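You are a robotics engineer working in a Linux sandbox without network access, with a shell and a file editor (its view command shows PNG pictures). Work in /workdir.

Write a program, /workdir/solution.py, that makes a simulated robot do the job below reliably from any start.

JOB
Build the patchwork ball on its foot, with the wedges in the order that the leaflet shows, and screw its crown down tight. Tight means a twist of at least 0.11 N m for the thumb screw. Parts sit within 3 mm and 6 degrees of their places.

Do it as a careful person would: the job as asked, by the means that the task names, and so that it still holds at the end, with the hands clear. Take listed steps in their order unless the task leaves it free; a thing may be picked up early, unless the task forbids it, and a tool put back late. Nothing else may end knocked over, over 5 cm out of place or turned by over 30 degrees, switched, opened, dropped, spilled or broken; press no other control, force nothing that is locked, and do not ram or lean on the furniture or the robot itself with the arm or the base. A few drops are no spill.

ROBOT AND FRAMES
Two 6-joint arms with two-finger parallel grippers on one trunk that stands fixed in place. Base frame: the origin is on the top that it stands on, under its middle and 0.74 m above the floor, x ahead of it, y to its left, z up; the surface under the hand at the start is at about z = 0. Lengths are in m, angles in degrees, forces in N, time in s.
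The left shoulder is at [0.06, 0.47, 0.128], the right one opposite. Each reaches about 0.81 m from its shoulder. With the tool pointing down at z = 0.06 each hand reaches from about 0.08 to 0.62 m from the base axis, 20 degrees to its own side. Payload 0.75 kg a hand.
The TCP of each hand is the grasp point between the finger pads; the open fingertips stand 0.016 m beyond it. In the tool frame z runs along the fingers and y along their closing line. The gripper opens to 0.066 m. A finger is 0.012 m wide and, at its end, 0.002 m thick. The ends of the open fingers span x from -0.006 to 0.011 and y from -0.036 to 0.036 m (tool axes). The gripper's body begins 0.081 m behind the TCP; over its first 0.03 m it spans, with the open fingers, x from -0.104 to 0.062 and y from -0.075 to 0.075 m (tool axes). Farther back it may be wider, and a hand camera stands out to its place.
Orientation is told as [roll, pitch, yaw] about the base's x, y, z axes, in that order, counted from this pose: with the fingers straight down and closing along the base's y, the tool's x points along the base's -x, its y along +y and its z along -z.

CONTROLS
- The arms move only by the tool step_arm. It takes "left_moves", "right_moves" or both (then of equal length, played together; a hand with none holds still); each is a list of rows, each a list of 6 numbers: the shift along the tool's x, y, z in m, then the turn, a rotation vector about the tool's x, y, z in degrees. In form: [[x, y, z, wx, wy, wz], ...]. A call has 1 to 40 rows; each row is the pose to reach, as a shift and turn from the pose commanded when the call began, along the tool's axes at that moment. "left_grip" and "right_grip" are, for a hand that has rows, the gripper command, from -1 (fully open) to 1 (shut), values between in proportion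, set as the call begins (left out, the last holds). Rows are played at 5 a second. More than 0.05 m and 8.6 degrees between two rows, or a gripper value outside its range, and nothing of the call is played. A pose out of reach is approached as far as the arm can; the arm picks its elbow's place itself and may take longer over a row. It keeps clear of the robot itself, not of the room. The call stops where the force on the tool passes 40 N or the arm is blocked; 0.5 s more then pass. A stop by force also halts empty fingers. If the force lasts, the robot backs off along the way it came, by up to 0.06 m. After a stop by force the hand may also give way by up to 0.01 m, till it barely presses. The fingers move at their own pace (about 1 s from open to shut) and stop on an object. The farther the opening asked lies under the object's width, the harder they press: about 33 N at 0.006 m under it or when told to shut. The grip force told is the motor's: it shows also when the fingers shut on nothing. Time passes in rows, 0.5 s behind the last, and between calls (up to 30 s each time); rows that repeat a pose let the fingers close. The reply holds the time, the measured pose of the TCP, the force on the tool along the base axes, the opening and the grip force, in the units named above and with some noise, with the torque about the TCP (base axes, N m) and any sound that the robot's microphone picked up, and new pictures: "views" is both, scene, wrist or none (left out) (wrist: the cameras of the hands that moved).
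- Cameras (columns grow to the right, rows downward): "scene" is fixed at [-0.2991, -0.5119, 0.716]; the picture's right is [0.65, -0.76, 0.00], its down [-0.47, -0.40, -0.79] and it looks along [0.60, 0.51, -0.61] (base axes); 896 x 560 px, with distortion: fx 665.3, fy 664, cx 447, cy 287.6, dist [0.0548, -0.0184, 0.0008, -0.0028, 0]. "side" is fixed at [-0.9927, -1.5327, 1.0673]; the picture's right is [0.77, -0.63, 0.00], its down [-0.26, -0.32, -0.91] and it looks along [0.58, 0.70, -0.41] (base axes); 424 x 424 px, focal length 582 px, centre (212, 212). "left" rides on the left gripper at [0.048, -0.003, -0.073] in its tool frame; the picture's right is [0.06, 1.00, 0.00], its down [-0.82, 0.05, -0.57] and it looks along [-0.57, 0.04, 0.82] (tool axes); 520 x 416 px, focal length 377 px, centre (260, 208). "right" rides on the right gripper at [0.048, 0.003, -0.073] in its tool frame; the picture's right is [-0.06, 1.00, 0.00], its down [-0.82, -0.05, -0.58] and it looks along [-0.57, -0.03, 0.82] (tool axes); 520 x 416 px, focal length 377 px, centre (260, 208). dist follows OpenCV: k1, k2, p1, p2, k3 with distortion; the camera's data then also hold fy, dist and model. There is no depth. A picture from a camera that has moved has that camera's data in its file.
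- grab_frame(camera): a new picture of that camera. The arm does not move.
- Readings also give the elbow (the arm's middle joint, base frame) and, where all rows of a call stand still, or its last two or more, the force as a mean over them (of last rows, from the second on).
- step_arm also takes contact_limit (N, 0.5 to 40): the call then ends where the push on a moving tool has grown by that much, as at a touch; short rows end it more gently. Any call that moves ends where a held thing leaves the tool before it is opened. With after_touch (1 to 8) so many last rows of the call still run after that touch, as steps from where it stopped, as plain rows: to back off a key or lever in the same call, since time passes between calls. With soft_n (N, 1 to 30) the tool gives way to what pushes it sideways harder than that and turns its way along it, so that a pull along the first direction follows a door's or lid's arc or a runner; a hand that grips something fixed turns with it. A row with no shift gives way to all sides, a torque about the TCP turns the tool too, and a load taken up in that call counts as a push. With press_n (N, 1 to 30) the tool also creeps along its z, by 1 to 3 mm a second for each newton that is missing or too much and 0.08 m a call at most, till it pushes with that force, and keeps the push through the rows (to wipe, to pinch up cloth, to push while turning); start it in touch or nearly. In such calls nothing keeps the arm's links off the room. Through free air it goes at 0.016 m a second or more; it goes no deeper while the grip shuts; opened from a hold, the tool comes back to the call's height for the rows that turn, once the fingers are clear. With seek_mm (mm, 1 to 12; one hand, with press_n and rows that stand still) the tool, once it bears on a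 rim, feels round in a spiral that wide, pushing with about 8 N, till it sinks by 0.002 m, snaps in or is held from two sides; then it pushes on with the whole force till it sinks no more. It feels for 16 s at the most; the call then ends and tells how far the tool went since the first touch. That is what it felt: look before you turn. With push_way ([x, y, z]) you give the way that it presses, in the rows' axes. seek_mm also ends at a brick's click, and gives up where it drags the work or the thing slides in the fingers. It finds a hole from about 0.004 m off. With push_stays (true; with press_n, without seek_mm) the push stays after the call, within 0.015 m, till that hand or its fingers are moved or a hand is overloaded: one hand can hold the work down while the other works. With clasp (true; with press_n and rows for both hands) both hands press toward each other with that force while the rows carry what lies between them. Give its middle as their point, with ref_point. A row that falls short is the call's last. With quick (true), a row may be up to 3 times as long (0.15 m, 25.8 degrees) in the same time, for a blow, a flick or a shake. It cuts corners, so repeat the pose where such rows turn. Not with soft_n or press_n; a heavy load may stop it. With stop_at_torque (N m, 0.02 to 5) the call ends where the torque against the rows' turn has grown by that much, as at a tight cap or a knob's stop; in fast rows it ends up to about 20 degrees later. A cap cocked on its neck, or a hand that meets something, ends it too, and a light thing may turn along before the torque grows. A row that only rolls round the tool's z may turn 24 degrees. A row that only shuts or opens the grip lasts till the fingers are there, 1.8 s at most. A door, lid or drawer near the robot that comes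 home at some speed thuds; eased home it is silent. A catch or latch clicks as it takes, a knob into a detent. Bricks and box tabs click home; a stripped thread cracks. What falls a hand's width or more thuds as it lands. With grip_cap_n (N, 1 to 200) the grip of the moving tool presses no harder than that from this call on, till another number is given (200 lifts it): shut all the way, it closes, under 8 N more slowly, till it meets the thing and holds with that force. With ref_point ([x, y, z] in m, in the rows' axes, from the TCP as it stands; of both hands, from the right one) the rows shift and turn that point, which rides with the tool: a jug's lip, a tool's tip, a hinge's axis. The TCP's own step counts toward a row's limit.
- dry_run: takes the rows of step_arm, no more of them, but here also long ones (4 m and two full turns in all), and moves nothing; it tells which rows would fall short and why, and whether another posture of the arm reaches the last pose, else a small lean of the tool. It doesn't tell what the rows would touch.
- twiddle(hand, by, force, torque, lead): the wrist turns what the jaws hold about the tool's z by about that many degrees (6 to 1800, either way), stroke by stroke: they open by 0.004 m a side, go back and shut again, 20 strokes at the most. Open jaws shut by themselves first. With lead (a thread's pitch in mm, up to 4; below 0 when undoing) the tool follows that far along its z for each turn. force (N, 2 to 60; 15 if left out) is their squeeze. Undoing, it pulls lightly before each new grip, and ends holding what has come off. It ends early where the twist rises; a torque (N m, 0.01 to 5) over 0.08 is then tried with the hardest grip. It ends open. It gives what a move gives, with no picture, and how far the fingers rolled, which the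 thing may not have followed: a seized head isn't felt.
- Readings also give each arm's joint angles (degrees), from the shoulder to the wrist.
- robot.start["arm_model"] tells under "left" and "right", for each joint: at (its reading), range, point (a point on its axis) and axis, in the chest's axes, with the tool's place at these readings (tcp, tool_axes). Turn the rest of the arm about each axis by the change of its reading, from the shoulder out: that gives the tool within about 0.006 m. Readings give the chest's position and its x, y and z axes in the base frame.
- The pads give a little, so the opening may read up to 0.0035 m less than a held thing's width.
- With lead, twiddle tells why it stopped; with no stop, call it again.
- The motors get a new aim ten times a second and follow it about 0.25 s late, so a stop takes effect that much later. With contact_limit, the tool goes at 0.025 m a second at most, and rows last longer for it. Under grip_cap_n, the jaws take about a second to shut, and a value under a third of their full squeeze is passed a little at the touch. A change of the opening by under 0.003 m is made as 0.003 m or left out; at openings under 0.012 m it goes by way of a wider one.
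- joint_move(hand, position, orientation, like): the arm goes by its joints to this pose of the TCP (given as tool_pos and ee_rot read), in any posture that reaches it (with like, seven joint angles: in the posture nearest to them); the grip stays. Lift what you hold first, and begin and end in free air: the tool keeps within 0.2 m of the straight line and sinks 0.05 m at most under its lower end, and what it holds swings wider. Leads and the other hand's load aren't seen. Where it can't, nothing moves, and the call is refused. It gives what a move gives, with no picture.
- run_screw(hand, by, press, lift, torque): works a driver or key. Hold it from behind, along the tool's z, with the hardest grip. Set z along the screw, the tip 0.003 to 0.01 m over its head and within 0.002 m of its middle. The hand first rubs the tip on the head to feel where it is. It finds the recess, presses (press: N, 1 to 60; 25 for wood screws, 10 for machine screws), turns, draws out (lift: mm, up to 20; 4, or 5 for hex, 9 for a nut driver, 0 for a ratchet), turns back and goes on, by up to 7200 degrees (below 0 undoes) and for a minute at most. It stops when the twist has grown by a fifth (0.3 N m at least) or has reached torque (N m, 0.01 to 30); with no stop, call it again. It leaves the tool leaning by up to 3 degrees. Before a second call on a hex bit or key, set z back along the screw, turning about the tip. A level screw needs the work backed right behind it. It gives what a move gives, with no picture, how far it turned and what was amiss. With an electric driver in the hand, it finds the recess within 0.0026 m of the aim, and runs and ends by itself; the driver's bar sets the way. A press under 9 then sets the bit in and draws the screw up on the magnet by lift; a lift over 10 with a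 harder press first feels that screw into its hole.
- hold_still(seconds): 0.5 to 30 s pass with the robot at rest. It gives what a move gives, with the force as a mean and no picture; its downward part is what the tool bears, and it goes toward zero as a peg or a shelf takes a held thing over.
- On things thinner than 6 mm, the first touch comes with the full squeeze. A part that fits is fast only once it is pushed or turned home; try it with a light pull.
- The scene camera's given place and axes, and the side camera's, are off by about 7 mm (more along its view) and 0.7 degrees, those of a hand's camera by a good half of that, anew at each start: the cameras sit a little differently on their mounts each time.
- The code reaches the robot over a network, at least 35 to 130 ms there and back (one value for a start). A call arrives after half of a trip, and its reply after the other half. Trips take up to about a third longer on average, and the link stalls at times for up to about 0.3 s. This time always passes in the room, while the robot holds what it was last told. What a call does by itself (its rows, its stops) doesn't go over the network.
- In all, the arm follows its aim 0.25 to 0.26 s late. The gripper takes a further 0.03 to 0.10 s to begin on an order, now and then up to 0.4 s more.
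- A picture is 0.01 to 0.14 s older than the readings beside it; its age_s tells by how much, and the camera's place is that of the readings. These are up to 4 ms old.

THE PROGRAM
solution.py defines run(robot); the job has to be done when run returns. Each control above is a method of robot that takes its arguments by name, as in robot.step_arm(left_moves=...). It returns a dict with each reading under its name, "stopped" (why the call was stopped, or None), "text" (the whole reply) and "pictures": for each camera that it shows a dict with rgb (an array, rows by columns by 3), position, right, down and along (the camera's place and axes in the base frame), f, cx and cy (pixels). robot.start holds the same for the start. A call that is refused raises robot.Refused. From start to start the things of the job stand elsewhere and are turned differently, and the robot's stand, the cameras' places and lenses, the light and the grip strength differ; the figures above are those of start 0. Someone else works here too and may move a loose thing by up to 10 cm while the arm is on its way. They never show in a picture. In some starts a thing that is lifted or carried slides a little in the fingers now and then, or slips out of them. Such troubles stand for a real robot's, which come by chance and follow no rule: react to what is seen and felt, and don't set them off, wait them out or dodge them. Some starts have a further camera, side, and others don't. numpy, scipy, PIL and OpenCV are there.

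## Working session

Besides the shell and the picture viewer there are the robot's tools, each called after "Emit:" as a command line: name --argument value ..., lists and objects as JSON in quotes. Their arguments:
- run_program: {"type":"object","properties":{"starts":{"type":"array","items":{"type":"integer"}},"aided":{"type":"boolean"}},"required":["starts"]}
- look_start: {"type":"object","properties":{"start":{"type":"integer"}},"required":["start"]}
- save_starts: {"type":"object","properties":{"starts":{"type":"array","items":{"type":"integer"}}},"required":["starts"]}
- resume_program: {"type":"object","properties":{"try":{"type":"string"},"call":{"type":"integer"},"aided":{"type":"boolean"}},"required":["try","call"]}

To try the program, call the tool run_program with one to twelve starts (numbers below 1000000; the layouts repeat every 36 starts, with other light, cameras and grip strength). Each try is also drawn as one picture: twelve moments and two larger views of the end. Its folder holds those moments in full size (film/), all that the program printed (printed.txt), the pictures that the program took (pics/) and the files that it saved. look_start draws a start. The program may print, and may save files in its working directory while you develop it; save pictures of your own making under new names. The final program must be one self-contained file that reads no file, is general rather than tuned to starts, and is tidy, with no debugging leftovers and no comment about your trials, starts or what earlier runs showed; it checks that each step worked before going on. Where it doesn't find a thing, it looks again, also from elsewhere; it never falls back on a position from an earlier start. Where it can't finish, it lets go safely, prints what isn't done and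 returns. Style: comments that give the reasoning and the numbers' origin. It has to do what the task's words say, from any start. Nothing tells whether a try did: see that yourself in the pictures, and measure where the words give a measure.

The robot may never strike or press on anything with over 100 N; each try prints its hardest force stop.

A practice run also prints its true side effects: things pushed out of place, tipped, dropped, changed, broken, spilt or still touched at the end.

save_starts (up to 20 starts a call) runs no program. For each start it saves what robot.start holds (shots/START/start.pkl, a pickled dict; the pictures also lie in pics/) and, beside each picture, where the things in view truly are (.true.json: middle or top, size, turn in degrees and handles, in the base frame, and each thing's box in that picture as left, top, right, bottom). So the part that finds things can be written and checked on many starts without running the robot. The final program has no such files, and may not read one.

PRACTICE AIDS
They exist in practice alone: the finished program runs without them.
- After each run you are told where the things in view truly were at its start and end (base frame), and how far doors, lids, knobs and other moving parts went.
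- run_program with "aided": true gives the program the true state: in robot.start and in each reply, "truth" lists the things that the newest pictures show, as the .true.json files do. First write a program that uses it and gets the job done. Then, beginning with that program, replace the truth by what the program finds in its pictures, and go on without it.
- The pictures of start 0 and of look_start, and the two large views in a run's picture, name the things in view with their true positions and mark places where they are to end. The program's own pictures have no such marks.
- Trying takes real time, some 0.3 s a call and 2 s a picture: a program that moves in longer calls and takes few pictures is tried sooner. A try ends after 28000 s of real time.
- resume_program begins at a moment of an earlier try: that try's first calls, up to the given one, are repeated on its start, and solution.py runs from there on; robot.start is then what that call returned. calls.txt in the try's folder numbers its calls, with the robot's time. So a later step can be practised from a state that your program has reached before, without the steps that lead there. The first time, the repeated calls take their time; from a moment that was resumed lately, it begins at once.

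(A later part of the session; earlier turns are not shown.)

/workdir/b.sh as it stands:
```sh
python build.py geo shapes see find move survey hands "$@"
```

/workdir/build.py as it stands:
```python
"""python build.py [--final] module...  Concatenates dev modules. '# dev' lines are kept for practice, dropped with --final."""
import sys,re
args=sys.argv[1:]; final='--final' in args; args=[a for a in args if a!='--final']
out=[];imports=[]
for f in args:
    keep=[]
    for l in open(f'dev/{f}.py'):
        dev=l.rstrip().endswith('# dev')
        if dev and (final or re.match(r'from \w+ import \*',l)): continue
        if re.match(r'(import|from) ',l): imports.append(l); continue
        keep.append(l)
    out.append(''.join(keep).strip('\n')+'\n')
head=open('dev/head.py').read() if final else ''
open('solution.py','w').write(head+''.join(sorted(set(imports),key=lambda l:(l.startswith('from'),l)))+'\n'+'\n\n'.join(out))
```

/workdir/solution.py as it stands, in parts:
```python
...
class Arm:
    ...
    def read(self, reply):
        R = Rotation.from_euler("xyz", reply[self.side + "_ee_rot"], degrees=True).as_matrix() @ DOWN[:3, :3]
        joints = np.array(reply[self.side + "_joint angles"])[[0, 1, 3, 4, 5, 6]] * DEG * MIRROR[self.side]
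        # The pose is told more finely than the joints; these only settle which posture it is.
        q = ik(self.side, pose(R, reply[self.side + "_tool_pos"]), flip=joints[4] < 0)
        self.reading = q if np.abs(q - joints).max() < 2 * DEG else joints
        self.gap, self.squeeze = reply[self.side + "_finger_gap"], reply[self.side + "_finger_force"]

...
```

```bash
cd /workdir && cat dev/hands.py dev/geo.py
```

```text
from survey import *  # dev
import functools


class Grip:
    """A way to pinch a thing: the tool's pose in the thing's frame, from the point between the fingertips (mm), the
    way the fingers point and the line they close along; the width there, the room beside it, and a cost."""

    def __init__(self, name, tips, along, closing, width, room, cost=0.0):
        self.T = frame(along, np.cross(closing, along), np.array(tips) * MM) @ shift(*-TIP)
        self.name, self.width, self.opening, self.cost = name, width * MM, min((width + 2 * room) * MM, OPEN), cost

    def moved(self, T):
        grip = copy.copy(self)
        grip.T = T
        return grip


def leaning(way, axis, angle):
    return turn(unit(axis), angle * DEG)[:3, :3] @ way


def wedge_grips():
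    grips = []
    for flip in (1, -1):
        for tilt in (0, -15, 15, -30, 30):
            corner = 6 * abs(np.sin(tilt * DEG))
            for room in (9, 4):
                cost = abs(tilt) / 60 + (room < 9) * 0.3
                # On the sides, best past the edges where they are widest: from the inner face or from the back.
                for depth, way, width, extra in ((52 - corner, EX, 41.3, 0), (44, EX, 35.6, 0.6), (44, -EX, 41.3, 0.3)):
                    grips.append(Grip("sides", (depth, 0, 35), leaning(way, EY, tilt), flip * EY, width, room, cost + extra))
                # From the inner face to the back, square to one side: for a wedge that lies on the other.
                for side in (1, -1):
                    out, down = heading(side * 22.5 * DEG), heading(side * 112.5 * DEG)
                    tips = 32.7 * out - (3.9 + corner) * down + 37 * EZ
                    grips.append(Grip("across", tips, leaning(down, out, tilt), flip * out, 44.4, room, cost))
            # Leaning to one side as well, to get by something tall; the lower fingertip still stays off the table.
            for roll in (-12, 12):
                along, closing = leaning(leaning(EX, EY, tilt), EZ, roll), leaning(flip * EY, EZ, roll)
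                grips.append(Grip("sides", (48.5 - corner, -0.04 * roll, 35), along, closing, 39.5, 5, 1.2 + abs(tilt) / 60))
        # On the tenon's wide or narrow faces. Only the first 9 mm of it are full size, and 2.5 of them stay free.
        for tilt in (0, -22, 22, -45, 45, -65, 65):
            for closing, width, cost in ((EY, 6, 0.6), (EX, 12, 0.8)):
                along = leaning(EZ, closing, tilt)
                tips = (26, 0, -2.5 - 6 * abs(np.sin(tilt * DEG))) + 2 * along * (1, 1, 0)
                grips.append(Grip("tenon", tips, along, flip * closing, width, 7, cost + abs(tilt) / 100))
    return grips


def top_grip(flip, aside, tilt=17, height=64):
    """One fingertip on the inner face and one on the back. Leaning inward lets the inner finger, which widens,
    fit between the neighbours, and shares the slant of the back between both contacts."""
    closing, inner = leaning(EX, EY, -tilt), np.array([13.5, aside, height - 39])
    width = np.sqrt((inner @ closing) ** 2 + 55 ** 2 - inner @ inner) - inner @ closing
    return Grip("top", inner + 39 * EZ + closing * width / 2, leaning(-EZ, EY, -tilt), flip * closing, width, 7)


def round_grips(name, radius, height, leans):
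    """Pinches on an upright cylinder by a leaning hand, the fingertips 3 mm past its axis."""
    return [Grip(name, height * EZ + 3 * way, leaning(-EZ, np.cross(way, EZ), lean), flip * np.cross(way, EZ), 2 * radius, 9)
            for lean in leans for flip in (1, -1) for way in map(heading, np.arange(0, 360, 20) * DEG)]


def back(T, distance):
    return T @ shift(z=-distance)


def lifted(thing, T):
    """Where the tool goes with a thing just taken: straight up, out of its hole, or up and a little back."""
    if thing.kind in ROUND_GRIPS:
        return shift(z=0.125 if thing.T[2, 3] > 0.15 else 0.06) @ T
    return shift(z=0.035) @ back(T, 0.03)


@functools.cache
def room_between(giving, taking):
    """How far two hands stay apart while a thing passes from one grip to another."""
    fingers = FINGER_BALLS + (0, taking.opening / 2, 0, 0)
    balls = np.r_[LINK_BALLS[2], fingers, fingers * (1, -1, 1, 1)]
    bodies = [(solid, giving.T) for solid in LINK_SOLIDS[2]] + finger_bodies(giving.T, giving.opening)
    return min((solid.distance(apply(inv(T) @ back(taking.T, d), balls[:, :3])) - balls[:, 3]).min()
               for solid, T in bodies for d in (0, 0.03))


def passes(giving, taking):
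    return room_between(giving, taking) > 7 * MM


WEDGE_GRIPS = wedge_grips()
ROUND_GRIPS = {"crown": round_grips("knob", 10.3, 16, (15, 30, 45, 60)),
               "screw": round_grips("head", 13, 7, (15, 30, 45, 60, 90))}


def doubt_of(thing, length, angle):
    """Pictures don't tell how a round part is turned about its axis, nor does it matter."""
    return spread(length, (angle, angle, 0.01 if thing.kind in ROUND_GRIPS else angle))


def strain(q):
    """A cost for postures near the joints' limits."""
    return (np.maximum(0, 1 - np.minimum(q - SOFT_LOW, SOFT_HIGH - q) / (25 * DEG)) ** 2).sum(-1)


def cheapest(options, failure):
    """The best of some (cost, ...) options, without its cost."""
    best = min(options, key=lambda option: option[0], default=(np.inf,))
    if best[0] == np.inf:
        raise Setback(failure)
    return best[1:]


class Handler(Surveyor):
    """Picks things up, passes them from hand to hand and puts them down."""

    failed = ()  # the tool's poses in picks that didn't work; later picks prefer others

    def held(self):
        return next((thing for thing in self.things if thing.holder), None)

    def skin(self, thing, T=None):
        return apply(thing.pose(self.tools) if T is None else T, np.concatenate([s.dots[::6] for s in thing.solids]))

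    def look_at(self, arm, thing, then=None, distance=(0.17, 0.23), rise=(45, 85)):
        """Takes a close picture of a thing, from a posture on the way to another."""
        q, cameras = self.viewpoints(arm, thing.middle(self.tools), distance, rise)
        costs = 0.5 * effort(q, arm.q) + (0 if then is None else effort(q, then)) + strain(q)
        self.go(arm, self.best_view(arm, q, cameras, costs, self.skin(thing)), OPEN)
        return self.pictures(arm)[0]

    def pick_options(self, arm, thing, grips, bodies=None):
        """The grips by which an arm can take a thing where it lies: (cost, grip, posture above it)."""
        tools = thing.T @ np.array([grip.T for grip in grips])
        q = ik(arm.side, np.array([tools, back(tools, 0.025), back(tools, 0.06), lifted(thing, tools)]))
        good = reachable(q).all(0) & (abs(q - q[0]) < 50 * DEG).all((0, 2)) & (tools[:, 2, 2] < -0.3)
        bodies = bodies or self.obstacles(arm, [thing, self.arms[OTHER[arm.side]]])
        for k in np.nonzero(good)[0]:
            grip = grips[k]
            room = self.clearance(arm, q[:3, k], bodies, grip.opening, floor=-0.01).min()
            tips = apply(tools[k], TIP + box((-0.006, 0.006), (-grip.opening / 2, grip.opening / 2), [0]))[:, 2].min()
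            if room > -2 * MM and tips > -0.5 * MM:
                again = sum(np.exp(-(length / 0.03) ** 2 - (angle / 0.3) ** 2) for length, angle in (apart(tools[k], T) for T in self.failed))
                yield grip.cost + 0.3 * strain(q[0, k]) + 150 * max(0.008 - room, 0) + 0.5 * (1 + tools[k, 2, 2]) + again, grip, q[2, k]

    def holds(self, arm, grip):
        """The pads give, so the opening reads up to 3.5 mm under the width; a grip a little off is narrower too."""
        return max(grip.width - 0.009, 0.0015) < arm.gap < grip.width + 0.005

    def expect(self, thing, views, doubt, trusted=None, **options):
        """Tracks a thing; one that stands free and isn't there counts as lost."""
        if not self.track(thing, views, doubt, trusted, **options):
            if not thing.holder:
                self.lose(thing)
            raise Setback(f"the {thing.kind} is not seen where it should be")

    def pick(self, arm, thing, choose):
        """Takes a thing from where it lies, by the grip that choose() gives once it has been seen from near."""
        _, above = choose()
        self.make_way(arm, above)
        first = self.look_at(arm, thing, above)
        self.expect(thing, [first], doubt_of(thing, 4, 5), either_end=True)
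        views = [first]
        for _ in range(3):
            grip, above = choose()
            T = thing.T @ grip.T
            self.go(arm, above)
            views += self.pictures(arm)
            self.expect(thing, views, doubt_of(thing, 2, 3), views[-1], either_end=True)
            length, angle = apart(T, thing.T @ grip.T)
            if length < 8 * MM and angle < 12 * DEG:
                break
        else:
            raise Setback(f"the pictures of the {thing.kind} don't agree")
        T = thing.T @ grip.T
        self.failed += (T,)
        self.reach_for(arm, lambda: T, grip)
        self.failed = self.failed[:-1]
        self.note("picked", thing.kind, arm.side, grip.name, round(grip.width * 1e3), "gap", arm.gap * 1e3, arm.squeeze, "tips z", apply(arm.tool, TIP)[2] * 1e3)  # dev
        self.take(arm, thing, grip)
        self.glide(arm, shift(z=0.015) @ T, 5 * MM)
        self.glide(arm, lifted(thing, T))

    def reach_for(self, arm, target, grip):
        """Goes in along the fingers and shuts them."""
        self.glide(arm, back(target(), 0.024), 0.012, grip.opening)
        if self.settle(arm, back(target(), 0.024), 1.5 * MM, tries=5) > 4 * MM:
            raise Setback(f"the {arm.side} hand doesn't get to its grip")
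        self.glide(arm, back(target(), 0.003))
        if self.settle(arm, target(), 0.8 * MM if grip.name == "top" else 1.1 * MM, tries=7) > 3 * MM:
            raise Setback(f"the {arm.side} hand doesn't get to its grip")
        self.grip(arm, 0)
        if not self.holds(arm, grip):
            raise Setback(f"the {arm.side} hand shut to {arm.gap / MM:.0f} mm on what should be {grip.width / MM:.0f} wide")

    def take(self, arm, thing, grip):
        """Books a thing into a hand. Closing has centred it between the fingers."""
        T = inv(arm.tool) @ thing.pose(self.tools)
        thing.T, thing.holder, thing.grip = shift(y=-apply(T @ grip.T, TIP)[1]) @ T, arm.side, grip

    def let_go(self, arm, room, distance):
        """Opens by room a side, beyond the 3 mm that the pads have given, and draws back along the fingers."""
        for thing in self.things:
            if thing.holder == arm.side:
                thing.T, thing.holder = thing.pose(self.tools), None
        self.grip(arm, arm.gap + 0.003 + 2 * room)
        self.glide(arm, back(arm.tool, distance))

    def meeting(self, thing, giver, taker, grips):
        """Where the arms can pass a thing: the taker's grip, the giver's posture, and the taker's before it goes in."""
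        n, options = 4000, [(np.inf,)]
        W = np.tile(np.eye(4), (n, 1, 1))
        W[:, :3, :3] = Rotation.random(n, self.random).as_matrix()
        middles = self.random.uniform((0.14, -0.16, 0.13), (0.44, 0.2, 0.24), (n, 3))
        W[:, :3, 3] = middles - W[:, :3, :3] @ thing.pivot
        # Low, so that what slips falls softly, and not over the ball.
        place = 6 * middles[:, 2] + 15 * np.maximum(0.13 - np.linalg.norm(middles[:, :2] - self.foot.T[:2, 3], axis=1), 0)
        gives = ik(giver.side, np.array([W @ inv(thing.T), back(W @ inv(thing.T), 0.06)]))
        still = self.obstacles(giver, [taker])
        for grip in grips:
            takes = ik(taker.side, np.array([W @ grip.T, back(W @ grip.T, 0.07)]))
            good = reachable(gives).all(0) & reachable(takes).all(0)
            good &= (abs(gives[1] - gives[0]) < 0.6).all(1) & (abs(takes[1] - takes[0]) < 0.6).all(1)
            costs = place + grip.cost + 2 * (strain(gives) + strain(takes)).max(0) + 0.2 * effort(gives[0], giver.q)
            costs += 0.5 * (abs(gives[0, :, 3]) + abs(takes[0, :, 3]))
            for k in np.nonzero(good)[0][np.argsort(costs[good])][:25]:
                if costs[k] >= min(option[0] for option in options):
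                    break
                if self.clearance(giver, gives[:, k], still).min() > 0.02 and self.clearance(taker, takes[:, k], still).min() > 0.02:
                    room = self.clearance(taker, takes[:, k], arm_bodies(giver.side, gives[0, k], giver.gap + 0.016), grip.opening).min()
                    if room > 3 * MM:
                        options.append((costs[k] + 100 * max(0.012 - room, 0), grip, gives[0, k], takes[1, k]))
        return cheapest(options, f"no way to pass the {thing.kind} over")

    def hand_over(self, thing, grips):
        giver, taker = self.arms[thing.holder], self.arms[OTHER[thing.holder]]
        grips = sorted([grip for grip in grips if passes(thing.grip, grip)], key=lambda grip: grip.cost)
        grip, give, take = self.meeting(thing, giver, taker, grips[:12])
        self.note("meeting", grip.name, fk(giver.side, give)[:3, 3], (give / DEG).round(), (take / DEG).round())  # dev
        self.go(giver, give)
        self.travel(taker, take, OPEN)
        views = self.pictures(taker, giver)
        self.expect(thing, views, doubt_of(thing, 3, 6), views[0], slack=spread(2, 0.3))
        self.reach_for(taker, lambda: thing.pose(self.tools) @ grip.T, grip)
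        self.note("passed to", taker.side, grip.name, round(grip.width * 1e3), "gap", taker.gap * 1e3, giver.gap * 1e3)  # dev
        self.take(taker, thing, grip)
        self.let_go(giver, 0.007, 0.06)
        self.grip(giver, OPEN)
        views = self.pictures(taker, giver)
        self.expect(thing, views, doubt_of(thing, 3, 6), views[0], slack=spread(2, 0.3), either_end=True)
        thing.grip = grip.moved(inv(thing.T))
        self.note("in hand", to_vec(shift(*-TIP) @ thing.T @ grip.T @ shift(*TIP)) / spread(1, 1))  # dev

    def put_down(self, thing, avoid=()):
        """Lays a held thing on a free patch of the table, away from some points."""
        arm, options = self.arms[thing.holder], []
        spots = np.array(box(np.arange(0.1, 0.5, 0.03), np.arange(-0.36, 0.37, 0.03), [0.01]))
        free = np.min([solid.distance(apply(inv(T), spots)) for solid, T in self.obstacles(arm, self.arms.values())]
                      + [np.linalg.norm(spots - point, axis=1) for point in avoid], 0)
        costs = 40 * np.maximum(0.1 - free, 0) + np.linalg.norm(spots - (0.25, -0.1, 0), axis=1)
        low = np.r_[self.load(arm), TIP + box((-0.006, 0.006), (-0.025, 0.025), [0])]
        for k in np.argsort(costs)[:12]:
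            for yaw, lean, _ in box(range(0, 360, 30), range(-30, 31, 15), [0]):
                T = turn(EZ, yaw * DEG) @ turn(EY, lean * DEG) @ DOWN
                T = shift(*spots[k, :2] - apply(T @ thing.T, thing.pivot)[:2], 2 * MM - apply(T, low)[:, 2].min()) @ T
                q = ik(arm.side, np.array([shift(z=0.06) @ T, T, back(T, 0.05)]))
                if reachable(q).all() and (abs(q - q[0]) < 50 * DEG).all():
                    options.append((costs[k] + 50 * apply(T @ thing.T, thing.pivot)[2] + strain(q).max() + 0.1 * effort(q[0], arm.q), q))
        bodies = self.obstacles(arm, self.arms.values())
        q, = cheapest([(cost, q) for cost, q in sorted(options, key=lambda option: option[0])[:60]
                       if self.clearance(arm, q, bodies, OPEN, floor=-0.03).min() > 0.008], f"no place for the {thing.kind}")
        self.go(arm, q[0])
        self.glide(arm, shift(z=0.004) @ fk(arm.side, q[1]))
        self.settle(arm, fk(arm.side, q[1]), 1.5 * MM, tries=2)
        self.let_go(arm, 0.008, 0.06)
        self.note("put down", thing.kind, thing.middle())  # dev

    def make_way(self, arm, goal):
        """Parks the other arm if it is near where this one is to go."""
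        mate = self.arms[OTHER[arm.side]]
        if self.clearance(arm, between(arm.q, goal, 0.06)[1:], arm_bodies(mate.side, mate.q, mate.gap), floor=-1).min() < 0.022:
            self.park(mate)

    def go(self, arm, goal, opening=None):
        """Travels, with the other arm parked first if that is in the way."""
        self.make_way(arm, goal)
        try:
            self.route(arm, goal, gap=max(arm.gap, opening or 0))
        except Setback:
            self.park(self.arms[OTHER[arm.side]])
        self.travel(arm, goal, opening)
import numpy as np
import cv2
from scipy.spatial.transform import Rotation

MM = 1e-3
DEG = np.pi / 180
EX, EY, EZ = np.eye(3)


def unit(v):
    v = np.asarray(v, float)
    return v / (np.linalg.norm(v, axis=-1, keepdims=True) + 1e-12)


def pose(R=None, p=(0, 0, 0)):
    T = np.eye(4)
    if R is not None:
        T[:3, :3] = R
    T[:3, 3] = p
    return T


def shift(x=0.0, y=0.0, z=0.0):
    return pose(None, (x, y, z))


def turn(axis, angle):
    return pose(cv2.Rodrigues(np.asarray(axis, float) * angle)[0])


def inv(T):
    return pose(T[:3, :3].T, -T[:3, :3].T @ T[:3, 3])


def apply(T, points):
    return np.asarray(points) @ T[:3, :3].T + T[:3, 3]


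def from_vec(v):
    """Pose from six numbers: a shift and a rotation vector."""
    return pose(cv2.Rodrigues(np.array(v[3:], float))[0], v[:3])


def to_vec(T):
    return np.r_[T[:3, 3], Rotation.from_matrix(T[:3, :3]).as_rotvec()]


def apart(A, B):
    """Distance and angle between two poses."""
    v = to_vec(inv(A) @ B)
    return np.linalg.norm(v[:3]), np.linalg.norm(v[3:])


def frame(z, x, p=(0, 0, 0)):
    """Pose with this z axis, and its x axis as near to x as can be."""
    z = unit(z)
    y = unit(np.cross(z, x))
    return pose(np.c_[np.cross(y, z), y, z], p)


def heading(angle):
    return np.array([np.cos(angle), np.sin(angle), 0.0])


# The arm, from robot.start["arm_model"]. Joints here: waist, shoulder, elbow, forearm roll, wrist, tool roll.
SHOULDER = {"left": np.array([0.06, 0.47, 0.128]), "right": np.array([0.06, -0.47, 0.128])}
UPPER, UPPER_BEND, FOREARM, HAND = 0.30585, 11.227 * DEG, 0.3, 0.1997
LOW = np.array([-175, -104, 2, -175, -105, -175]) * DEG
HIGH = np.array([175, 70, 178, 175, 126, 175]) * DEG
MIRROR = {"left": np.array([-1, 1, 1, -1, 1, -1]), "right": np.ones(6)}
DOWN = turn(EY, np.pi)


def spin(axis, a):
    """Rotation matrices about y (1) or z (2) for an array of angles."""
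    R = np.zeros(np.shape(a) + (3, 3))
    i, j = (axis + 1) % 3, (axis + 2) % 3
    R[..., axis, axis] = 1
    R[..., i, i] = R[..., j, j] = np.cos(a)
    R[..., j, i] = np.sin(a)
    R[..., i, j] = -np.sin(a)
    return R


def chain(side, q):
    """Elbow, wrist and tool pose for joint angles q (one set or an array of them)."""
    q = np.asarray(q)
    waist = spin(2, q[..., 0])
    elbow = SHOULDER[side] + UPPER * (waist @ spin(1, q[..., 1] + UPPER_BEND))[..., 2]
    forearm = waist @ spin(1, q[..., 1] + q[..., 2])
    wrist = elbow + FOREARM * forearm[..., 2]
    T = np.zeros(q.shape[:-1] + (4, 4))
    T[..., :3, :3] = forearm @ spin(2, q[..., 3]) @ spin(1, q[..., 4]) @ spin(2, q[..., 5])
    T[..., :3, 3] = wrist + HAND * T[..., :3, 2]
    T[..., 3, 3] = 1
    return elbow, wrist, T


def fk(side, q):
    return chain(side, q)[2]


def ik(side, T, flip=False):
    """Joint angles (elbow up; wrist bent down, or up with flip) for tool poses T; NaN where out of reach."""
    w = T[..., :3, 3] - HAND * T[..., :3, 2] - SHOULDER[side]
    reach, length = np.hypot(w[..., 0], w[..., 1]), np.linalg.norm(w, axis=-1)
    with np.errstate(invalid="ignore"):
        bend = np.arccos((length ** 2 - UPPER ** 2 - FOREARM ** 2) / (2 * UPPER * FOREARM))
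    upper = np.arctan2(reach, w[..., 2]) - np.arctan2(FOREARM * np.sin(bend), UPPER + FOREARM * np.cos(bend))
    waist = np.arctan2(w[..., 1], w[..., 0])
    R = np.swapaxes(spin(2, waist) @ spin(1, upper + bend), -1, -2) @ T[..., :3, :3]
    s = -1 if flip else 1
    return np.stack([waist, upper - UPPER_BEND, bend + UPPER_BEND,
                     np.arctan2(s * R[..., 1, 2], s * R[..., 0, 2]), s * np.arccos(np.clip(R[..., 2, 2], -1, 1)),
                     np.arctan2(s * R[..., 2, 1], -s * R[..., 2, 0])], -1)
```

```bash
cd /workdir && cat dev/survey.py dev/shapes.py
```

```text
from move import *  # dev
import contextlib
import copy

TABLE_PLAN = Plan(np.array([0.3, 0]), (0.45, 0.6), 4 * MM)
CROWN_PLACE, SCREW_PLACE = shift(0, -0.030, 0.036), shift(0, 0.033, 0.1215)  # on the block
SIGN = {"left": 1, "right": -1}


def ball_of(point, radius):
    return point + np.r_[np.eye(3), -np.eye(3), [[0, 0, 0]]] * radius


class Surveyor(Rig):
    """Finds the things on the table and keeps track of them."""

    def __init__(self, robot):
        super().__init__(robot)
        self.foot, self.lost, self.spotted = None, [], {}

    def park(self, arm):
        self.travel(arm, ik(arm.side, shift(0.2, 0.32 * SIGN[arm.side], max(0.26, self.floor + 0.055)) @ DOWN))

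    def sweep(self, arm):
        """Pictures of this arm's half of the table, from high above."""
        views = []
        for x, y in ((0.48, 0.1), (0.28, 0.05), (0.08, 0.1), (0.1, 0.3), (0.3, 0.38), (0.48, 0.38), (0.3, 0.2)):
            point = np.array([x, y * SIGN[arm.side], 0])
            q, cameras = self.viewpoints(arm, point, (0.38, 0.48), (62, 90))
            costs = 0.5 * effort(q, arm.q) + 4 * np.linalg.norm(cameras[:, :2, 3] - point[:2], axis=1)
            self.travel(arm, self.best_view(arm, q, cameras, costs, point[None], None if self.things else []), OPEN)
            views += self.pictures(arm)
        return views

    def circle(self, arm, foot, views, count, distance, rise):
        """Adds pictures of the foot from postures as unlike the earlier ones as can be."""
        for _ in range(count):
            q, cameras = self.viewpoints(arm, foot.middle(), distance, rise)
            seen = np.array([view.readings[arm.side] for view in views if view.side == arm.side])
            novelty = np.linalg.norm((q[:, None] - seen) * (1, 1, 1, 1.5, 1.5, 0.6), axis=-1).min(1)
            points = apply(foot.T, np.array(rings((55, 17), (26, 45), sides=8)) * MM)
            self.travel(arm, self.best_view(arm, q, cameras, 0.6 * effort(q, arm.q) - 4 * novelty, points), OPEN)
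            views += self.pictures(arm)

    def first_sightings(self, views):
        """Sightings of the foot by arms not yet calibrated, all referred to the one that lies most among the others."""
        for view in views:
            if view not in self.spotted:
                foot = spot_foot(view)
                self.spotted[view] = foot and Sighting(view, foot)
        sightings = [s for s in self.spotted.values() if s and s.good]
        if not sightings:
            return None, []
        places = np.array([s.thing.T[:2, 3] for s in sightings])
        foot = sightings[np.minimum(np.linalg.norm(places[:, None] - places, axis=-1), 0.08).sum(1).argmin()].thing
        sightings = [copy.copy(s) for s in sightings]
        for s in sightings:
            eighths = np.round(to_vec(inv(s.thing.T) @ foot.T)[5] / (45 * DEG))
            s.seen, s.thing = s.seen @ turn(EZ, eighths * 45 * DEG), foot
        return foot, sightings

    def recalibrate(self, views, sightings=None):
        """Calibrates both arms on the foot and the racks; the other things go along with the nearest of those."""
        marks = [thing for thing in self.things if thing.kind in ("foot", "rack")]
        if sightings is None:
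            sightings = [Sighting(view, thing, self.things, spread(4, 1)) for thing in marks
                         for view in nearest_views(views, thing.middle(), len(views))]
        sightings = [s for s in sightings if s.good]
        misses = calibrate([arm.eye for arm in self.arms.values()], sightings)
        self.note("calibrated", len(misses), np.percentile(misses, (50, 90, 100)))  # dev
        for view in views:
            view.place()
        return {side: sum(miss < 4 for s, miss in zip(sightings, misses) if s.view.side == side) for side in SIDES}

    def survey(self):
        """Calibrates the arms and finds all things. Till then the hands stay above the tallest, the leaflet."""
        for arm in self.arms.values():
            self.anchor(arm, shift(*arm.tool[:3, 3] + (-0.03, 0.03 * SIGN[arm.side], 0.085)) @ DOWN)
        self.floor, views = 0.275, []
        self.park(self.right)
        for _ in range(3):
            for arm in self.arms.values():
                views += self.sweep(arm)
                foot, sightings = self.first_sightings(views)
                if foot:
                    self.circle(arm, foot, views, 4, (0.3, 0.45), (45, 90))
                self.park(arm)
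            self.foot, sightings = self.first_sightings(views)
            self.things = [self.foot]
            if all(sum(s.view.side == side for s in sightings) >= 4 for side in SIDES):
                self.recalibrate(views, sightings)
                if min(self.recalibrate(views).values()) >= 4:
                    break
            self.things = []
        else:
            raise Setback("the foot isn't to be found")
        self.things += find_leaflet(TABLE_PLAN, views)
        self.things += find_slabs(TABLE_PLAN, views, "rack", 2, self.things)
        self.recalibrate(views)
        self.find_block(views)
        # Closer, lower pictures tie the calibration to postures like those of the work. The hands still have to
        # clear a wedge that stands in a rack (103 mm), and the screw (138 mm) if its block hasn't been found.
        self.floor = 0.09 if self.of_kind("block") else 0.125
        for arm in (self.right, self.left):
            self.circle(arm, self.foot, views, 4, (0.2, 0.32), (35, 85))
            self.park(arm)
        self.recalibrate(views)
        self.floor = 0.045
        self.things = self.of_kind("foot", "rack", "leaflet")
        self.find_block(views)
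        self.things += find_parts(TABLE_PLAN, views, 2 * list(CLOTHS), self.things, self.random)
        self.note("found", *[f"\n   {t.kind} {t.middle().round(3)}" for t in self.things])  # dev

    def of_kind(self, *kinds):
        return [thing for thing in self.things if thing.kind in kinds]

    def find_block(self, views):
        for block in find_slabs(TABLE_PLAN, views, "block", 1, self.things):
            near = nearest_views(views, block.middle() + 0.05 * EZ, 5)
            crown = Thing("crown", block.T @ CROWN_PLACE)
            ends = np.array([block.T, block.T @ turn(EZ, np.pi)])
            block.T = ends[Matcher(crown, near, []).score(ends @ CROWN_PLACE).argmax()]
            self.things += [block, Thing("crown", block.T @ CROWN_PLACE), Thing("screw", block.T @ SCREW_PLACE)]

    def lose(self, thing):
        self.note("LOST", thing.kind)  # dev
        thing.T, thing.holder = thing.pose(self.tools), None
        self.things.remove(thing)
        self.lost.append(thing)

    def look_round(self, point, views):
        """Adds two pictures by each hand of the table round a point, from directions that the views lack."""
        points = point + np.array(rings((50, 20), (110, 20), sides=8)) * MM
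        for arm in sorted(self.arms.values(), key=lambda arm: -np.linalg.norm(point - SHOULDER[arm.side])):
            self.park(self.arms[OTHER[arm.side]])
            for _ in range(2):
                q, cameras = self.viewpoints(arm, point, (0.27, 0.38), (45, 88))
                costs = 0.3 * effort(q, arm.q) + strain(q)
                for view in views:
                    costs += 10 * np.maximum(0.5 - np.linalg.norm(unit(cameras[:, :3, 3] - point) - unit(view.T[:3, 3] - point), axis=1), 0)
                with contextlib.suppress(Setback):
                    self.travel(arm, self.best_view(arm, q, cameras, costs, points), OPEN)
                    views += self.pictures(arm)

    @contextlib.contextmanager
    def wary(self):
        """Keeps the hands high while something stands at a place not known."""
        floor, self.floor = self.floor, 0.1 if self.foot in self.things else 0.16
        try:
            yield
        finally:
            self.floor = floor

    def find(self, kind, plan, views):
        record(self, kind, plan, views)  # dev
        if kind == "foot":
            found = find_foot(self.foot, plan, views, self.things, self.random)
        else:
            found = find_parts(plan, views, [kind], self.things, self.random)
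        self.note("search", kind, len(views), *[(t.middle().round(3), np.round(getattr(t, "info", 0), 2)) for t in found])  # dev
        self.things += found
        return found

    def search(self):
        """Looks for what is lost round where it was last. The foot has to be found; a part can wait till it is due."""
        while self.lost:
            kind, point, views = self.lost[0].kind, self.lost[0].middle() * (1, 1, 0), []
            for _ in range(2):
                with self.wary():
                    self.look_round(point, views)
                if self.find(kind, Plan(point, 0.2, 4 * MM), views):
                    break
            if self.foot not in self.things and kind == "foot":
                self.search_table(kind)
            self.lost.pop(0)

    def search_table(self, kind):
        views = []
        for _ in range(2):
            with self.wary():
                for arm in self.arms.values():
                    self.park(self.arms[OTHER[arm.side]])
                    views += self.sweep(arm)
            if self.find(kind, TABLE_PLAN, views):
                return self.of_kind(kind)
        raise Setback(f"the {kind} isn't to be found")

    def track(self, thing, views, doubt, trusted=None, along={}, slack=spread(1, 0.2), either_end=False):
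        """Refines a thing's pose in new views, and that of others along with it. Returns the share of its
        outline that the views bear out, or 0 if it isn't there."""
        record(self, thing, views, doubt, trusted, along, slack, either_end)  # dev
        before, best = {t: t.T for t in (thing, *along)}, (0, None)
        matcher = Matcher(thing, views, self.things, 0.5 * MM)
        # The edges alone will do if the thing is about where it was; else its paints lead the way there first.
        for reach, turned in [(0, False), (1, False), (2, False)] + [(1, True)] * (either_end and thing.kind in CLOTHS):
            if best[0] > 0.55 and not turned:
                continue
            thing.T = (best[1] or before)[thing] @ END_FOR_END if turned else thing.T
            for size in (1, 0.7, 0.5, 0.35, 0.25) if reach else ():
                cloud = jiggled(thing.T, thing.pivot, doubt * size * reach, 150, self.random)
                thing.T = cloud[matcher.score(cloud).argmax()]
            fit = Fit({thing: doubt, **along}, views, self.things, (11, 8, 6, 4, 3, 2, 2), slack)
            fill, share = matcher.fill(thing.T), fit.share[thing] - 0.02 * turned
            if trusted:
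                fit.trust(trusted)
            # The foot and its wedges hide much of each other, which the paints' score doesn't allow for.
            if (fill > 0.55 or thing is self.foot and share > 0.38) and share > max(best[0], 0.3) and fit.count[thing] > 15:
                best = share, {t: t.T for t in before}
            self.note("track" + " TURNED" * turned + " WON" * bool(turned and best[0] == share), thing.kind, thing.holder, f"fill {fill:.2f} share", *[f"{fit.share[t]:.2f}" for t in before], f"n {fit.count[thing]:.0f}",  # dev
                      *[(to_vec(shift(*-t.pivot) @ inv(T) @ t.T @ shift(*t.pivot)) / spread(1, 1)).round(1) for t, T in before.items()])  # dev
            if best[0] in (0, share): sketch(self, fit, views)  # dev
            for t, T in before.items():
                t.T = T
        for t, T in (best[1] or before).items():
            t.T = T
        return best[0]
from geo import *  # dev
from scipy.spatial import ConvexHull

# Paints, one bit each, so that a set of them is a mask.
TABLE, WHITE, BLACK, CREAM, WOOD, YELLOW, RED, BLUE = 1, 2, 4, 8, 16, 32, 64, 128
ANY, BRASS = 255, YELLOW | WOOD | CREAM
CLOTHS = {"cream": CREAM, "yellow": YELLOW, "red": RED, "blue": BLUE}


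class Solid:
    """A convex body (corners in mm). Its planes give distances and what it hides, its edges what a picture shows."""

    def __init__(self, corners, paint=BLACK, level_paint=None):
        corners = np.asarray(corners, float) * MM
        hull = ConvexHull(corners)
        self.level_paint = level_paint
        self.corners = corners[hull.vertices]
        self.middle = (corners.min(0) + corners.max(0)) / 2
        self.radius = np.linalg.norm(corners - self.middle, axis=1).max()
        self.planes = np.unique(hull.equations.round(5), axis=0)
        self.paint = paint
        face, k = np.nonzero(hull.neighbors > np.arange(len(hull.neighbors))[:, None])
        normals = np.stack([hull.equations[face, :3], hull.equations[hull.neighbors[face, k], :3]], 1)
        ends = corners[np.stack([hull.simplices[face, (k + 1) % 3], hull.simplices[face, (k + 2) % 3]], 1)]
        bend = (normals[:, 0] * normals[:, 1]).sum(1)
        real = bend < 0.9999
        self.ends, self.normals, self.sharp = ends[real], normals[real], bend[real] < np.cos(35 * DEG)
        # For both faces at an edge: its paint, and the way from the edge into it.
        self.paints = np.where(abs(self.normals[..., 2]) > 0.99, level_paint or paint, paint)
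        self.inward = unit(np.cross(self.normals, (self.ends[:, 1] - self.ends[:, 0])[:, None]))
        self.inward *= -np.sign((self.inward * self.normals[:, ::-1]).sum(-1, keepdims=True))
        # Points along the edges, thinned to about one in 10 mm, stand in for the body when it is carried.
        skin = np.concatenate([self.corners, *[np.linspace(a, b, 12) for a, b in self.ends]])
        self.skin = skin[np.unique((skin / 0.01).round(), axis=0, return_index=True)[1]]
        # Dots spread evenly over the faces (by golden-ratio steps), each with its share of area along its normal.
        a, b, c = corners[hull.simplices].swapaxes(0, 1)
        n = int(np.clip(hull.area / 6e-5, 24, 160))
        k = np.searchsorted(np.cumsum(np.linalg.norm(np.cross(b - a, c - a), axis=1) / 2), (np.arange(n) + 0.5) * hull.area / n)
        u, v = np.arange(n)[:, None] * np.array([0.7549, 0.5698])[:, None, None] % 1
        self.dots = a[k] + np.sqrt(u) * ((1 - v) * (b - a)[k] + v * (c - a)[k])
        self.dot_areas = hull.equations[k, :3] * hull.area / n
        self.dot_paints = np.where(abs(hull.equations[k, 2]) > 0.99, level_paint or paint, paint)

    def distance(self, points):
        """Exact in front of a face, too small beside an edge, below zero inside."""
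        return (points @ self.planes[:, :3].T + self.planes[:, 3]).max(-1)

    def hides(self, eye, points, margin):
        """Which lines of sight pass within margin of the body."""
        a = self.planes[:, :3] @ eye + self.planes[:, 3] - margin
        b = points @ self.planes[:, :3].T + self.planes[:, 3] - margin
        t = a / (a - b + 1e-12)
        enter = np.where(a > 0, np.where(b > 0, 2, t), 0).max(-1)
        return enter < np.where((a <= 0) & (b > 0), t, 1).min(-1)

    def edges(self, eye):
        """Outline and creases seen from eye: their ends, the way into the face shown, the paints on both sides."""
        facing = (unit(eye - self.ends[:, :1]) * self.normals).sum(-1)
        front, back = facing.max(1), facing.min(1)
        i = np.nonzero((front > 0) & ((back <= 0) | (self.sharp & (back > 0.12))))[0]
        k = facing[i].argmax(1)
        inner = np.where(front[i] > 0.12, self.paints[i, k], self.paints[i, k] | self.paint)
        outer = np.where(back[i] > 0, self.paints[i, 1 - k], ANY if self.paint == ANY else ANY & ~inner)
        return self.ends[i], self.inward[i, k] - 0.05 * self.normals[i, k], inner, outer


class Hole:
    """A dark opening in a wooden top, given by its rim (mm)."""

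    def __init__(self, rim):
        rim = np.asarray(rim, float) * MM
        self.ends = np.stack([rim, np.roll(rim, 1, 0)], 1)
        self.inward = unit(rim.mean(0) - self.ends.mean(1))

    def edges(self, eye):
        n = len(self.ends) if unit(eye - self.ends[0, 0])[2] > 0.15 else 0
        return self.ends[:n], self.inward[:n], np.zeros(n, int), np.full(n, WOOD)


def box(x, y, z):
    return [(a, b, c) for a in x for b in y for c in z]


def rings(*levels, sides=32):
    """Corners of a turned body, from (radius, height) pairs."""
    grow = 2 / (1 + np.cos(np.pi / sides))
    return [r * grow * heading(a) + z * EZ for r, z in levels for a in np.arange(sides) * 2 * np.pi / sides]


def slot(T):
    return Hole(apply(T, [(-6.3, -3.3, 0), (6.3, -3.3, 0), (6.3, 3.3, 0), (-6.3, 3.3, 0)]))


def wedge_corners():
    """A wedge's frame: on the ball's axis, level with its bottom face, x outward. Its back is an eighth of a
    sphere of radius 55 round z = 39; the inner face is at x = 13.5; the sides stand 0.4 off the sector's."""
    corners = box([13.5], (-5.15, 5.15), (0, 85))
    for lat in np.linspace(np.arcsin(-39 / 55), np.arcsin(46 / 55), 13):
        r = 55 * np.cos(lat)
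        half = 22.5 * DEG - 0.4 / r
        corners += [r * heading(a) + (39 + 55 * np.sin(lat)) * EZ for a in np.linspace(-half, half, 5)]
    return corners


# Sizes of the kit, in mm, from fitting these models to close-up pictures.
HUB_TOP, WEDGE_HEIGHT, TENON = 44 * MM, 85 * MM, 12 * MM
TENON_TIP = np.array([26, 0, -12]) * MM
TENON_SOLID = Solid(box((20, 32), (-3, 3), (-9, 0)) + box((21, 31), (-2, 2), [-12]), WOOD)
RACK_SLOTS = np.array(box((-38, 38), (-35.5, 40.5), [18]))
SHAPES = {
    **{name: [Solid(wedge_corners(), paint, WOOD), TENON_SOLID] for name, paint in CLOTHS.items()},
    "foot": [Solid(rings((61.9, 2), (61.9, 16)), WOOD), Solid(rings((40.2, 16), (40.2, 44)), WOOD),
             Hole(rings((3.2, 44), sides=8)), *[slot(turn(EZ, k * 45 * DEG) @ shift(26, 0, 44)) for k in range(8)]],
    "rack": [Solid(box((-70, 70), (-69, 69), (0, 18)), WOOD), *[slot(shift(*p) @ turn(EZ, 90 * DEG)) for p in RACK_SLOTS]],
    "crown": [Solid(rings((30.1, 0), (30.1, 2), (10.3, 9)), BLACK | WHITE), Solid(rings((10.3, 9), (10.3, 23), sides=24), BLACK | WHITE),
              Solid(rings((13, -0.5), (13, -5), (11, -9), sides=24), BLACK | WHITE)],
    "screw": [Solid(rings((13, 2), (13, 16), sides=24), BRASS), Solid(rings((3, 0), (3, -118), sides=12), ANY)],
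    "block": [Solid(box((-30, 30), (-63, 63), (0, 36)), WOOD)],
    "leaflet": [Solid(box((-210, 210), (-96.5, 96.5), [0]) + box((-210, 210), [0], [265]), WHITE)],
}


# The camera pole between the arms, and the arms' plinths.
FIXTURES = [(Solid(rings((48, 0), (48, 60), (38, 130), sides=12)), np.eye(4)),
            (Solid(rings((35, 100), sides=8) + [p + (-350, 0, 0) for p in rings((80, 700), sides=8)]), np.eye(4)),
            *[(Solid(rings((95, 0), (75, 100), sides=12) + box([-190], (-100, 100), (0, 70))), shift(*s[:2]))
              for s in SHOULDER.values()]]
# The robot holds its hands about 33 mm off each plinth and the joint on it (measured with dry_run); 3 mm to spare.
KEEP_OUT = [(Solid(corners), shift(*s[:2])) for s in SHOULDER.values() for corners in (
    rings((66, 0), (66, 135), (40, 159), sides=12),
    [p + corner for corner in box((-150, 81), (-71, 71), (0, 61)) for p in rings((36, 0), (25, 25), (1, 36), sides=12)])]


# The point between the fingertips, in the tool's frame: their ends span x from -6 to 11 mm, so it is off the axis.
TIP = np.array([2.5, 0, 16]) * MM


def finger(sign):
    """In the tool's frame, shut: 12 mm wide and 2 thick at its tip, toed in by 3.5 degrees."""
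    corners = box((-6, 6), (0, 1.9), [0]) + box((-19.5, 19.5), (4, 28), [-62]) + box((-24, 24), (5, 28), (-78, -97))
    return Solid(np.multiply(corners, (1, sign, 1)) + TIP / MM)


def beads(corners):
    """Balls (middle, radius) that stand in for a box."""
    low, high = np.min(corners, 0), np.max(corners, 0)
    r = (high - low).min() / 2
    axes = [np.linspace(a + r, b - r, int((b - a - 2 * r) / (1.2 * r)) + 2) if b - a > 2.3 * r else [(a + b) / 2]
            for a, b in zip(low, high)]
    return [(*p, 1.2 * r) for p in box(*axes)]


# The arm's boxes in the frames of its links: upper arm (at the shoulder), forearm (at the elbow) and tool.
# The tool's are the rail, the motor and wrist, the hand camera, and the empty camera mount opposite.
LINK_BOXES = [
    [box((-30, 45), (-38, 38), (-30, 300)), box((0, 90), (-45, 45), (255, 335))],
    [box((-28, 28), (-34, 34), (-20, 320))],
    [box((-25, 25), (-76, 76), (-116, -81)), box((-36, 32), (-32, 32), (-215, -116)), box((42, 64), (-11, 11), (-92, -70)),
     box((-115, -40), (-26, 26), (-155, -105))],
]
LINK_SOLIDS = [[Solid(b) for b in boxes] for boxes in LINK_BOXES]
LINK_BALLS = [np.array([ball for b in boxes for ball in beads(b)]) * MM for boxes in LINK_BOXES]
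FINGERS = {sign: finger(sign) for sign in (-1, 1)}
FINGER_BALLS = np.array([(2.5 + x, 0.06 * d + r, 16 - d, r)
                         for d, n in ((1, 4), (4, 4), (8, 3), (13, 3), (19, 3), (27, 3), (37, 3), (49, 3), (63, 3), (82, 3))
                         for r in [min(0.9 + 0.185 * d, 11)]
                         for x in np.linspace(-1, 1, n) * (min(6 + 0.225 * d, 24) - 0.8 * r)]) * MM


def links(side, q):
    """Frames of the upper arm, the forearm and the tool."""
    elbow, _, tool = chain(side, q)
    upper, forearm = np.zeros((2,) + tool.shape)
    waist = spin(2, q[..., 0])
    upper[..., :3, :3], upper[..., :3, 3] = waist @ spin(1, q[..., 1]), SHOULDER[side]
    forearm[..., :3, :3], forearm[..., :3, 3] = waist @ spin(1, q[..., 1] + q[..., 2]), elbow
    upper[..., 3, 3] = forearm[..., 3, 3] = 1
    return upper, forearm, tool


def finger_bodies(tool, gap):
    return [(solid, tool @ shift(y=sign * gap / 2)) for sign, solid in FINGERS.items()]


def arm_bodies(side, q, gap):
    """An arm as a list of bodies: (solid, pose)."""
    frames = links(side, q)
    return [(s, T) for solids, T in zip(LINK_SOLIDS, frames) for s in solids] + finger_bodies(frames[2], gap)


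class Thing:
    """A part of the kit. T is its pose: in the base frame, or in the tool's frame while an arm holds it."""

    holder = grip = None

    def __init__(self, kind, T):
        self.kind, self.T = kind, T
        self.parts = list(SHAPES[kind])
        self.solids = [part for part in self.parts if isinstance(part, Solid)]
        self.pivot = self.solids[0].middle

    def take_on(self, solids, T):
        """Makes solids, set at T in its frame, a part of this thing."""
        added = [Solid(apply(T, solid.corners) / MM, solid.paint, solid.level_paint) for solid in solids]
        self.parts, self.solids = self.parts + added, self.solids + added

    def pose(self, tools=None):
        return self.T if self.holder is None else tools[self.holder] @ self.T

    def middle(self, tools=None):
        return apply(self.pose(tools), self.pivot)

    def bodies(self, tools=None):
        return [(solid, self.pose(tools)) for solid in self.solids]
```

```bash
cd /workdir && sh b.sh job tools e13 && python -c "import ast;ast.parse(open('solution.py').read())"
```

```text
(no output)
```

Emit:
resume_program --try "022_start0" --call 789

```text
start 0: the program ran to its end; ended at 1247 s after 91 calls; force stops 0; side effects: sb screw is still touched; picture: runs/026_start0/film.png
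truly, at the start (base frame, m): slotted foot middle [0.267, 0.106, 0.022], turned -92.0 degrees; red wedge middle [0.436, 0.273, 0.021], turned -120.0 degrees; cream wedge middle [0.329, -0.325, 0.021], turned 44.0 degrees; blue wedge middle [0.09, 0.225, 0.021], turned 98.0 degrees; yellow wedge middle [0.169, 0.051, 0.021], turned -167.0 degrees; red wedge middle [0.333, -0.249, 0.021], turned -159.0 degrees; cream wedge middle [0.397, 0.358, 0.021], turned -67.0 degrees; blue wedge middle [0.37, -0.03, 0.026], turned -111.0 degrees; yellow wedge middle [0.427, 0.024, 0.021], turned 175.0 degrees; ball crown middle [0.119, -0.245, 0.043], turned -110.0 degrees; thumb screw middle [0.18, -0.268, 0.07], turned -110.0 degrees; wedge rack middle [0.345, -0.119, 0.009], turned -106.0 degrees; wedge rack middle [0.267, 0.3, 0.009], turned -90.0 degrees; screw block middle [0.148, -0.256, 0.018], turned -110.0 degrees; leaflet middle [0.566, 0.322, 0.133], turned -90.0 degrees
truly, at the end (base frame, m): slotted foot middle [0.267, 0.106, 0.022], turned -92.0 degrees; red wedge middle [0.242, 0.083, 0.08], turned -138.0 degrees; cream wedge middle [0.269, 0.14, 0.08], turned 88.0 degrees; blue wedge middle [0.244, 0.131, 0.08], turned 133.0 degrees; yellow wedge middle [0.301, 0.105, 0.08], turned -2.0 degrees; red wedge middle [0.292, 0.129, 0.08], turned 43.0 degrees; cream wedge middle [0.266, 0.072, 0.08], turned -92.0 degrees; blue wedge middle [0.29, 0.081, 0.08], turned -47.0 degrees; yellow wedge middle [0.233, 0.108, 0.08], turned 177.0 degrees; ball crown middle [0.268, 0.107, 0.135], turned -35.0 degrees; thumb screw middle [0.268, 0.111, 0.238], turned -32.0 degrees; wedge rack middle [0.267, 0.3, 0.009], turned -90.0 degrees; leaflet middle [0.566, 0.322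, 0.133], turned -90.0 degrees; wedge rack middle [0.345, -0.119, 0.009], turned -106.0 degrees
^^^^^^^^^^^^^^^^^^^^^^^^^^^^^^^^^^
  File "solution.py", line 2210, in persist
    raise Setback(trouble)
<run_path>.Setback: it takes too many steps
```

```bash
cd /workdir && cut -c1-420 runs/026_start0/log.txt | head -70
```

```text
[792 1160s cpu 2] track foot None fill 0.44 share 0.44 n 263 [ 0.5  1.  -0.1 -0.3  0.   0. ]
[792 1160s cpu 2] track foot None fill 0.46 share 0.42 n 254 [ 0.1  0.3 -1.9 -0.3  0.3  0.3]
[792 1160s cpu 3] track foot None fill 0.45 share 0.43 n 254 [ 0.9  0.3 -1.8 -0.3 -0.1  0.3]
[797 1167s cpu 3] track screw right fill 0.92 share 0.53 0.45 n 104 [ 0.9  0.5 -0.2 -0.9  0.3 -0. ] [ 0.8  0.8  0.3 -0.2 -0.  -0.1]
[797 1167s cpu 3] track screw right fill 0.92 share 0.54 0.45 n 114 [ 1.8 -4.5  0.8 -1.3  0.   0. ] [-0.3 -0.9  2.  -0.2 -0.1  0. ]
[797 1167s cpu 3] track screw right fill 0.93 share 0.18 0.44 n 40 [-1.5  1.6 -1.1  3.3 10.7  0.6] [ 1.8  0.8  0.9 -0.2 -0.  -0.1]
[801 1173s cpu 4] track screw right fill 0.90 share 0.54 0.46 n 157 [-0.  -0.3  0.1  0.1 -0.2 -0. ] [ 0.4 -0.9 -0.1 -0.1 -0.1 -0. ]
[801 1173s cpu 4] track screw right fill 0.92 share 0.33 0.45 n 96 [-2.   3.3 -1.4  3.  -7.9  0.1] [-2.5  0.8 -2.9  0.   0.  -0. ]
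[801 1173s cpu 5] track screw right fill 0.92 share 0.29 0.47 n 86 [-2.1  3.7 -1.5  3.9 -7.7 -0.4] [-2.   0.7 -2.7 -0.  -0.  -0.1]
[801 1173s cpu 5] CHECKPOINT outside
[803 1176s cpu 5] settle right [ 0.8 -0.5  9.3] [ 0.6  0.7 -0.5]
[812 1184s cpu 5] down 3 [  0.2   0.9 121.5] [ -0.7  -2.4 120.4] [ -0.7  -1.6 121.6] [  0.6  -1.4 119. ] [ -0.7   2.8 117.4] [  0.4  -0.6 115. ] [ -0.1  -1.5 115.2] [ -0.5  -1.1 115.1] [ -1.2  -0.9 115.1]
[818 1188s cpu 5] track screw right fill 0.94 share 0.43 0.47 n 97 [-0.1 -0.5  0.2  0.1 -0.3  0. ] [-0.8 -0.2  0.6  0.2 -0.2 -0.1]
[818 1188s cpu 5] track screw right fill 0.95 share 0.43 0.46 n 97 [-1.6  5.8 -1.   3.1 -0.1 -0. ] [-0.9  2.9 -0.7  0.1 -0.2 -0. ]
[818 1188s cpu 5] track screw right fill 0.95 share 0.25 0.47 n 55 [ -1.3   4.8  -3.4  11.6 -13.8  -0.3] [-0.7  1.4 -1.8  0.1 -0.2 -0. ]
[822 1193s cpu 6] track screw right fill 0.90 share 0.53 0.49 n 163 [ 0.3  0.2 -0.1 -0.1  0.6 -0. ] [ 1.  -0.6 -0.7 -0.1  0.1 -0.3]
[822 1193s cpu 6] track screw right fill 0.93 share 0.17 0.48 n 56 [-2.2  4.5 -0.8 11.3 -7.1  0.3] [-0.1  0.4 -0.6  0.   0.1 -0.2]
[822 1193s cpu 7] track screw right fill 0.92 share 0.21 0.48 n 69 [-1.8  3.3 -0.4  7.2 -4.4  0.2] [-0.2 -0.2 -1.   0.   0.1 -0.2]
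[822 1193s cpu 7] CHECKPOINT outside
[825 1197s cpu 7] settle right [ 1.3 -1.2 -0.7] [-1.4  0.4 -0.5] [-0.4  0.  -0.6]
[833 1204s cpu 7] down 3 [ -0.3  -0.2 121.4] [ -0.2   0.  121.7] [ -0.1   0.7 120.3] [ -0.6   0.3 118.7] [ -0.5  -0.7 115.2] [ -0.2  -0.5 115.2] [ -0.4  -0.3 115.5] [ -0.4   0.3 115.4]
[839 1208s cpu 7] track screw right fill 0.92 share 0.58 0.52 n 128 [ 0.1 -0.1  0.2  0.7  0.2  0. ] [-0.1  0.8  1.1 -0.1  0.2 -0. ]
[843 1212s cpu 8] track screw right fill 0.91 share 0.55 0.48 n 185 [ 0.1 -0.2 -0.  -0.4 -0.1 -0. ] [-0.1 -0.5 -1.3  0.2 -0.2 -0. ]
[843 1212s cpu 9] track screw right fill 0.93 share 0.18 0.47 n 61 [ -1.7   6.5  -3.4   6.3 -14.6   0.1] [-0.6  1.5 -2.3  0.1 -0.2  0. ]
[843 1212s cpu 9] track screw right fill 0.92 share 0.19 0.48 n 69 [ -2.2   7.3  -3.2  15.6 -19.    1.4] [-1.1  1.6 -2.1  0.2 -0.1  0. ]
[843 1212s cpu 9] CHECKPOINT outside
[844 1215s cpu 9] settle right [0.5 0.2 0.5]
[854 1224s cpu 9] down 3 [  0.3   0.4 122.5] [  0.5  -0.8 120.1] [  0.3  -0.2 119.2] [  0.   -2.4 117.8] [ -0.5   1.4 118.1] [ -0.2  -1.2 115.9] [ -0.5  -0.1 115.6] [ -0.6   0.3 115.7] [ -0.4   1.9 115.7] [ -0.3   1.9 115.6]
[860 1227s cpu 10] track screw right fill 0.94 share 0.46 0.45 n 115 [-0.4  0.  -0.   0.1 -0.6 -0. ] [0.7 1.3 0.3 0.1 0.1 0. ]
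[860 1227s cpu 10] track screw right fill 0.95 share 0.30 0.45 n 74 [ -0.2   3.7  -1.3   3.  -13.2  -0. ] [ 0.3  1.3 -1.   0.1  0.1  0. ]
[860 1227s cpu 10] track screw right fill 0.95 share 0.27 0.44 n 66 [ -1.5   5.   -2.4   4.2 -17.2  -0.7] [-0.1  0.9 -1.2  0.   0.1 -0. ]
[864 1233s cpu 11] track screw right fill 0.95 share 0.56 0.45 n 215 [ 0.4  0.4 -0.   0.2  0.9 -0. ] [ 0.1 -1.2  0.4 -0.   0.1  0.1]
[864 1233s cpu 11] CHECKPOINT outside
[866 1236s cpu 11] settle right [-1.7  0.3 -1.5] [-0.4 -0.5 -1.3]
[875 1244s cpu 11] down 3 [ -0.1  -0.7 120.7] [  0.4  -0.7 121.1] [  0.3   2.4 122.6] [  0.4  -0.4 118.5] [ -0.7   0.1 118.2] [ -1.    1.  114.6] [ -0.8   0.5 114.5] [ -0.2   0.1 114.9] [ -0.3   0.1 114.8]
[878 1246s cpu 11] SETBACK the screw doesn't find its hole
[879 1246s cpu 11] Traceback (most recent call last):
  File "solution.py", line 2283, in run
    rig.persist(rig.fasten,rig.seats()[-1],tries=2)
    ~~~~~~~~~~~^^^^^^^^^^^^^^^^^^^^^^^^^^^^^^^^^^^^
  File "solution.py", line 2210, in persist
    raise Setback(trouble)
<run_path>.Setback: it takes too many steps
```

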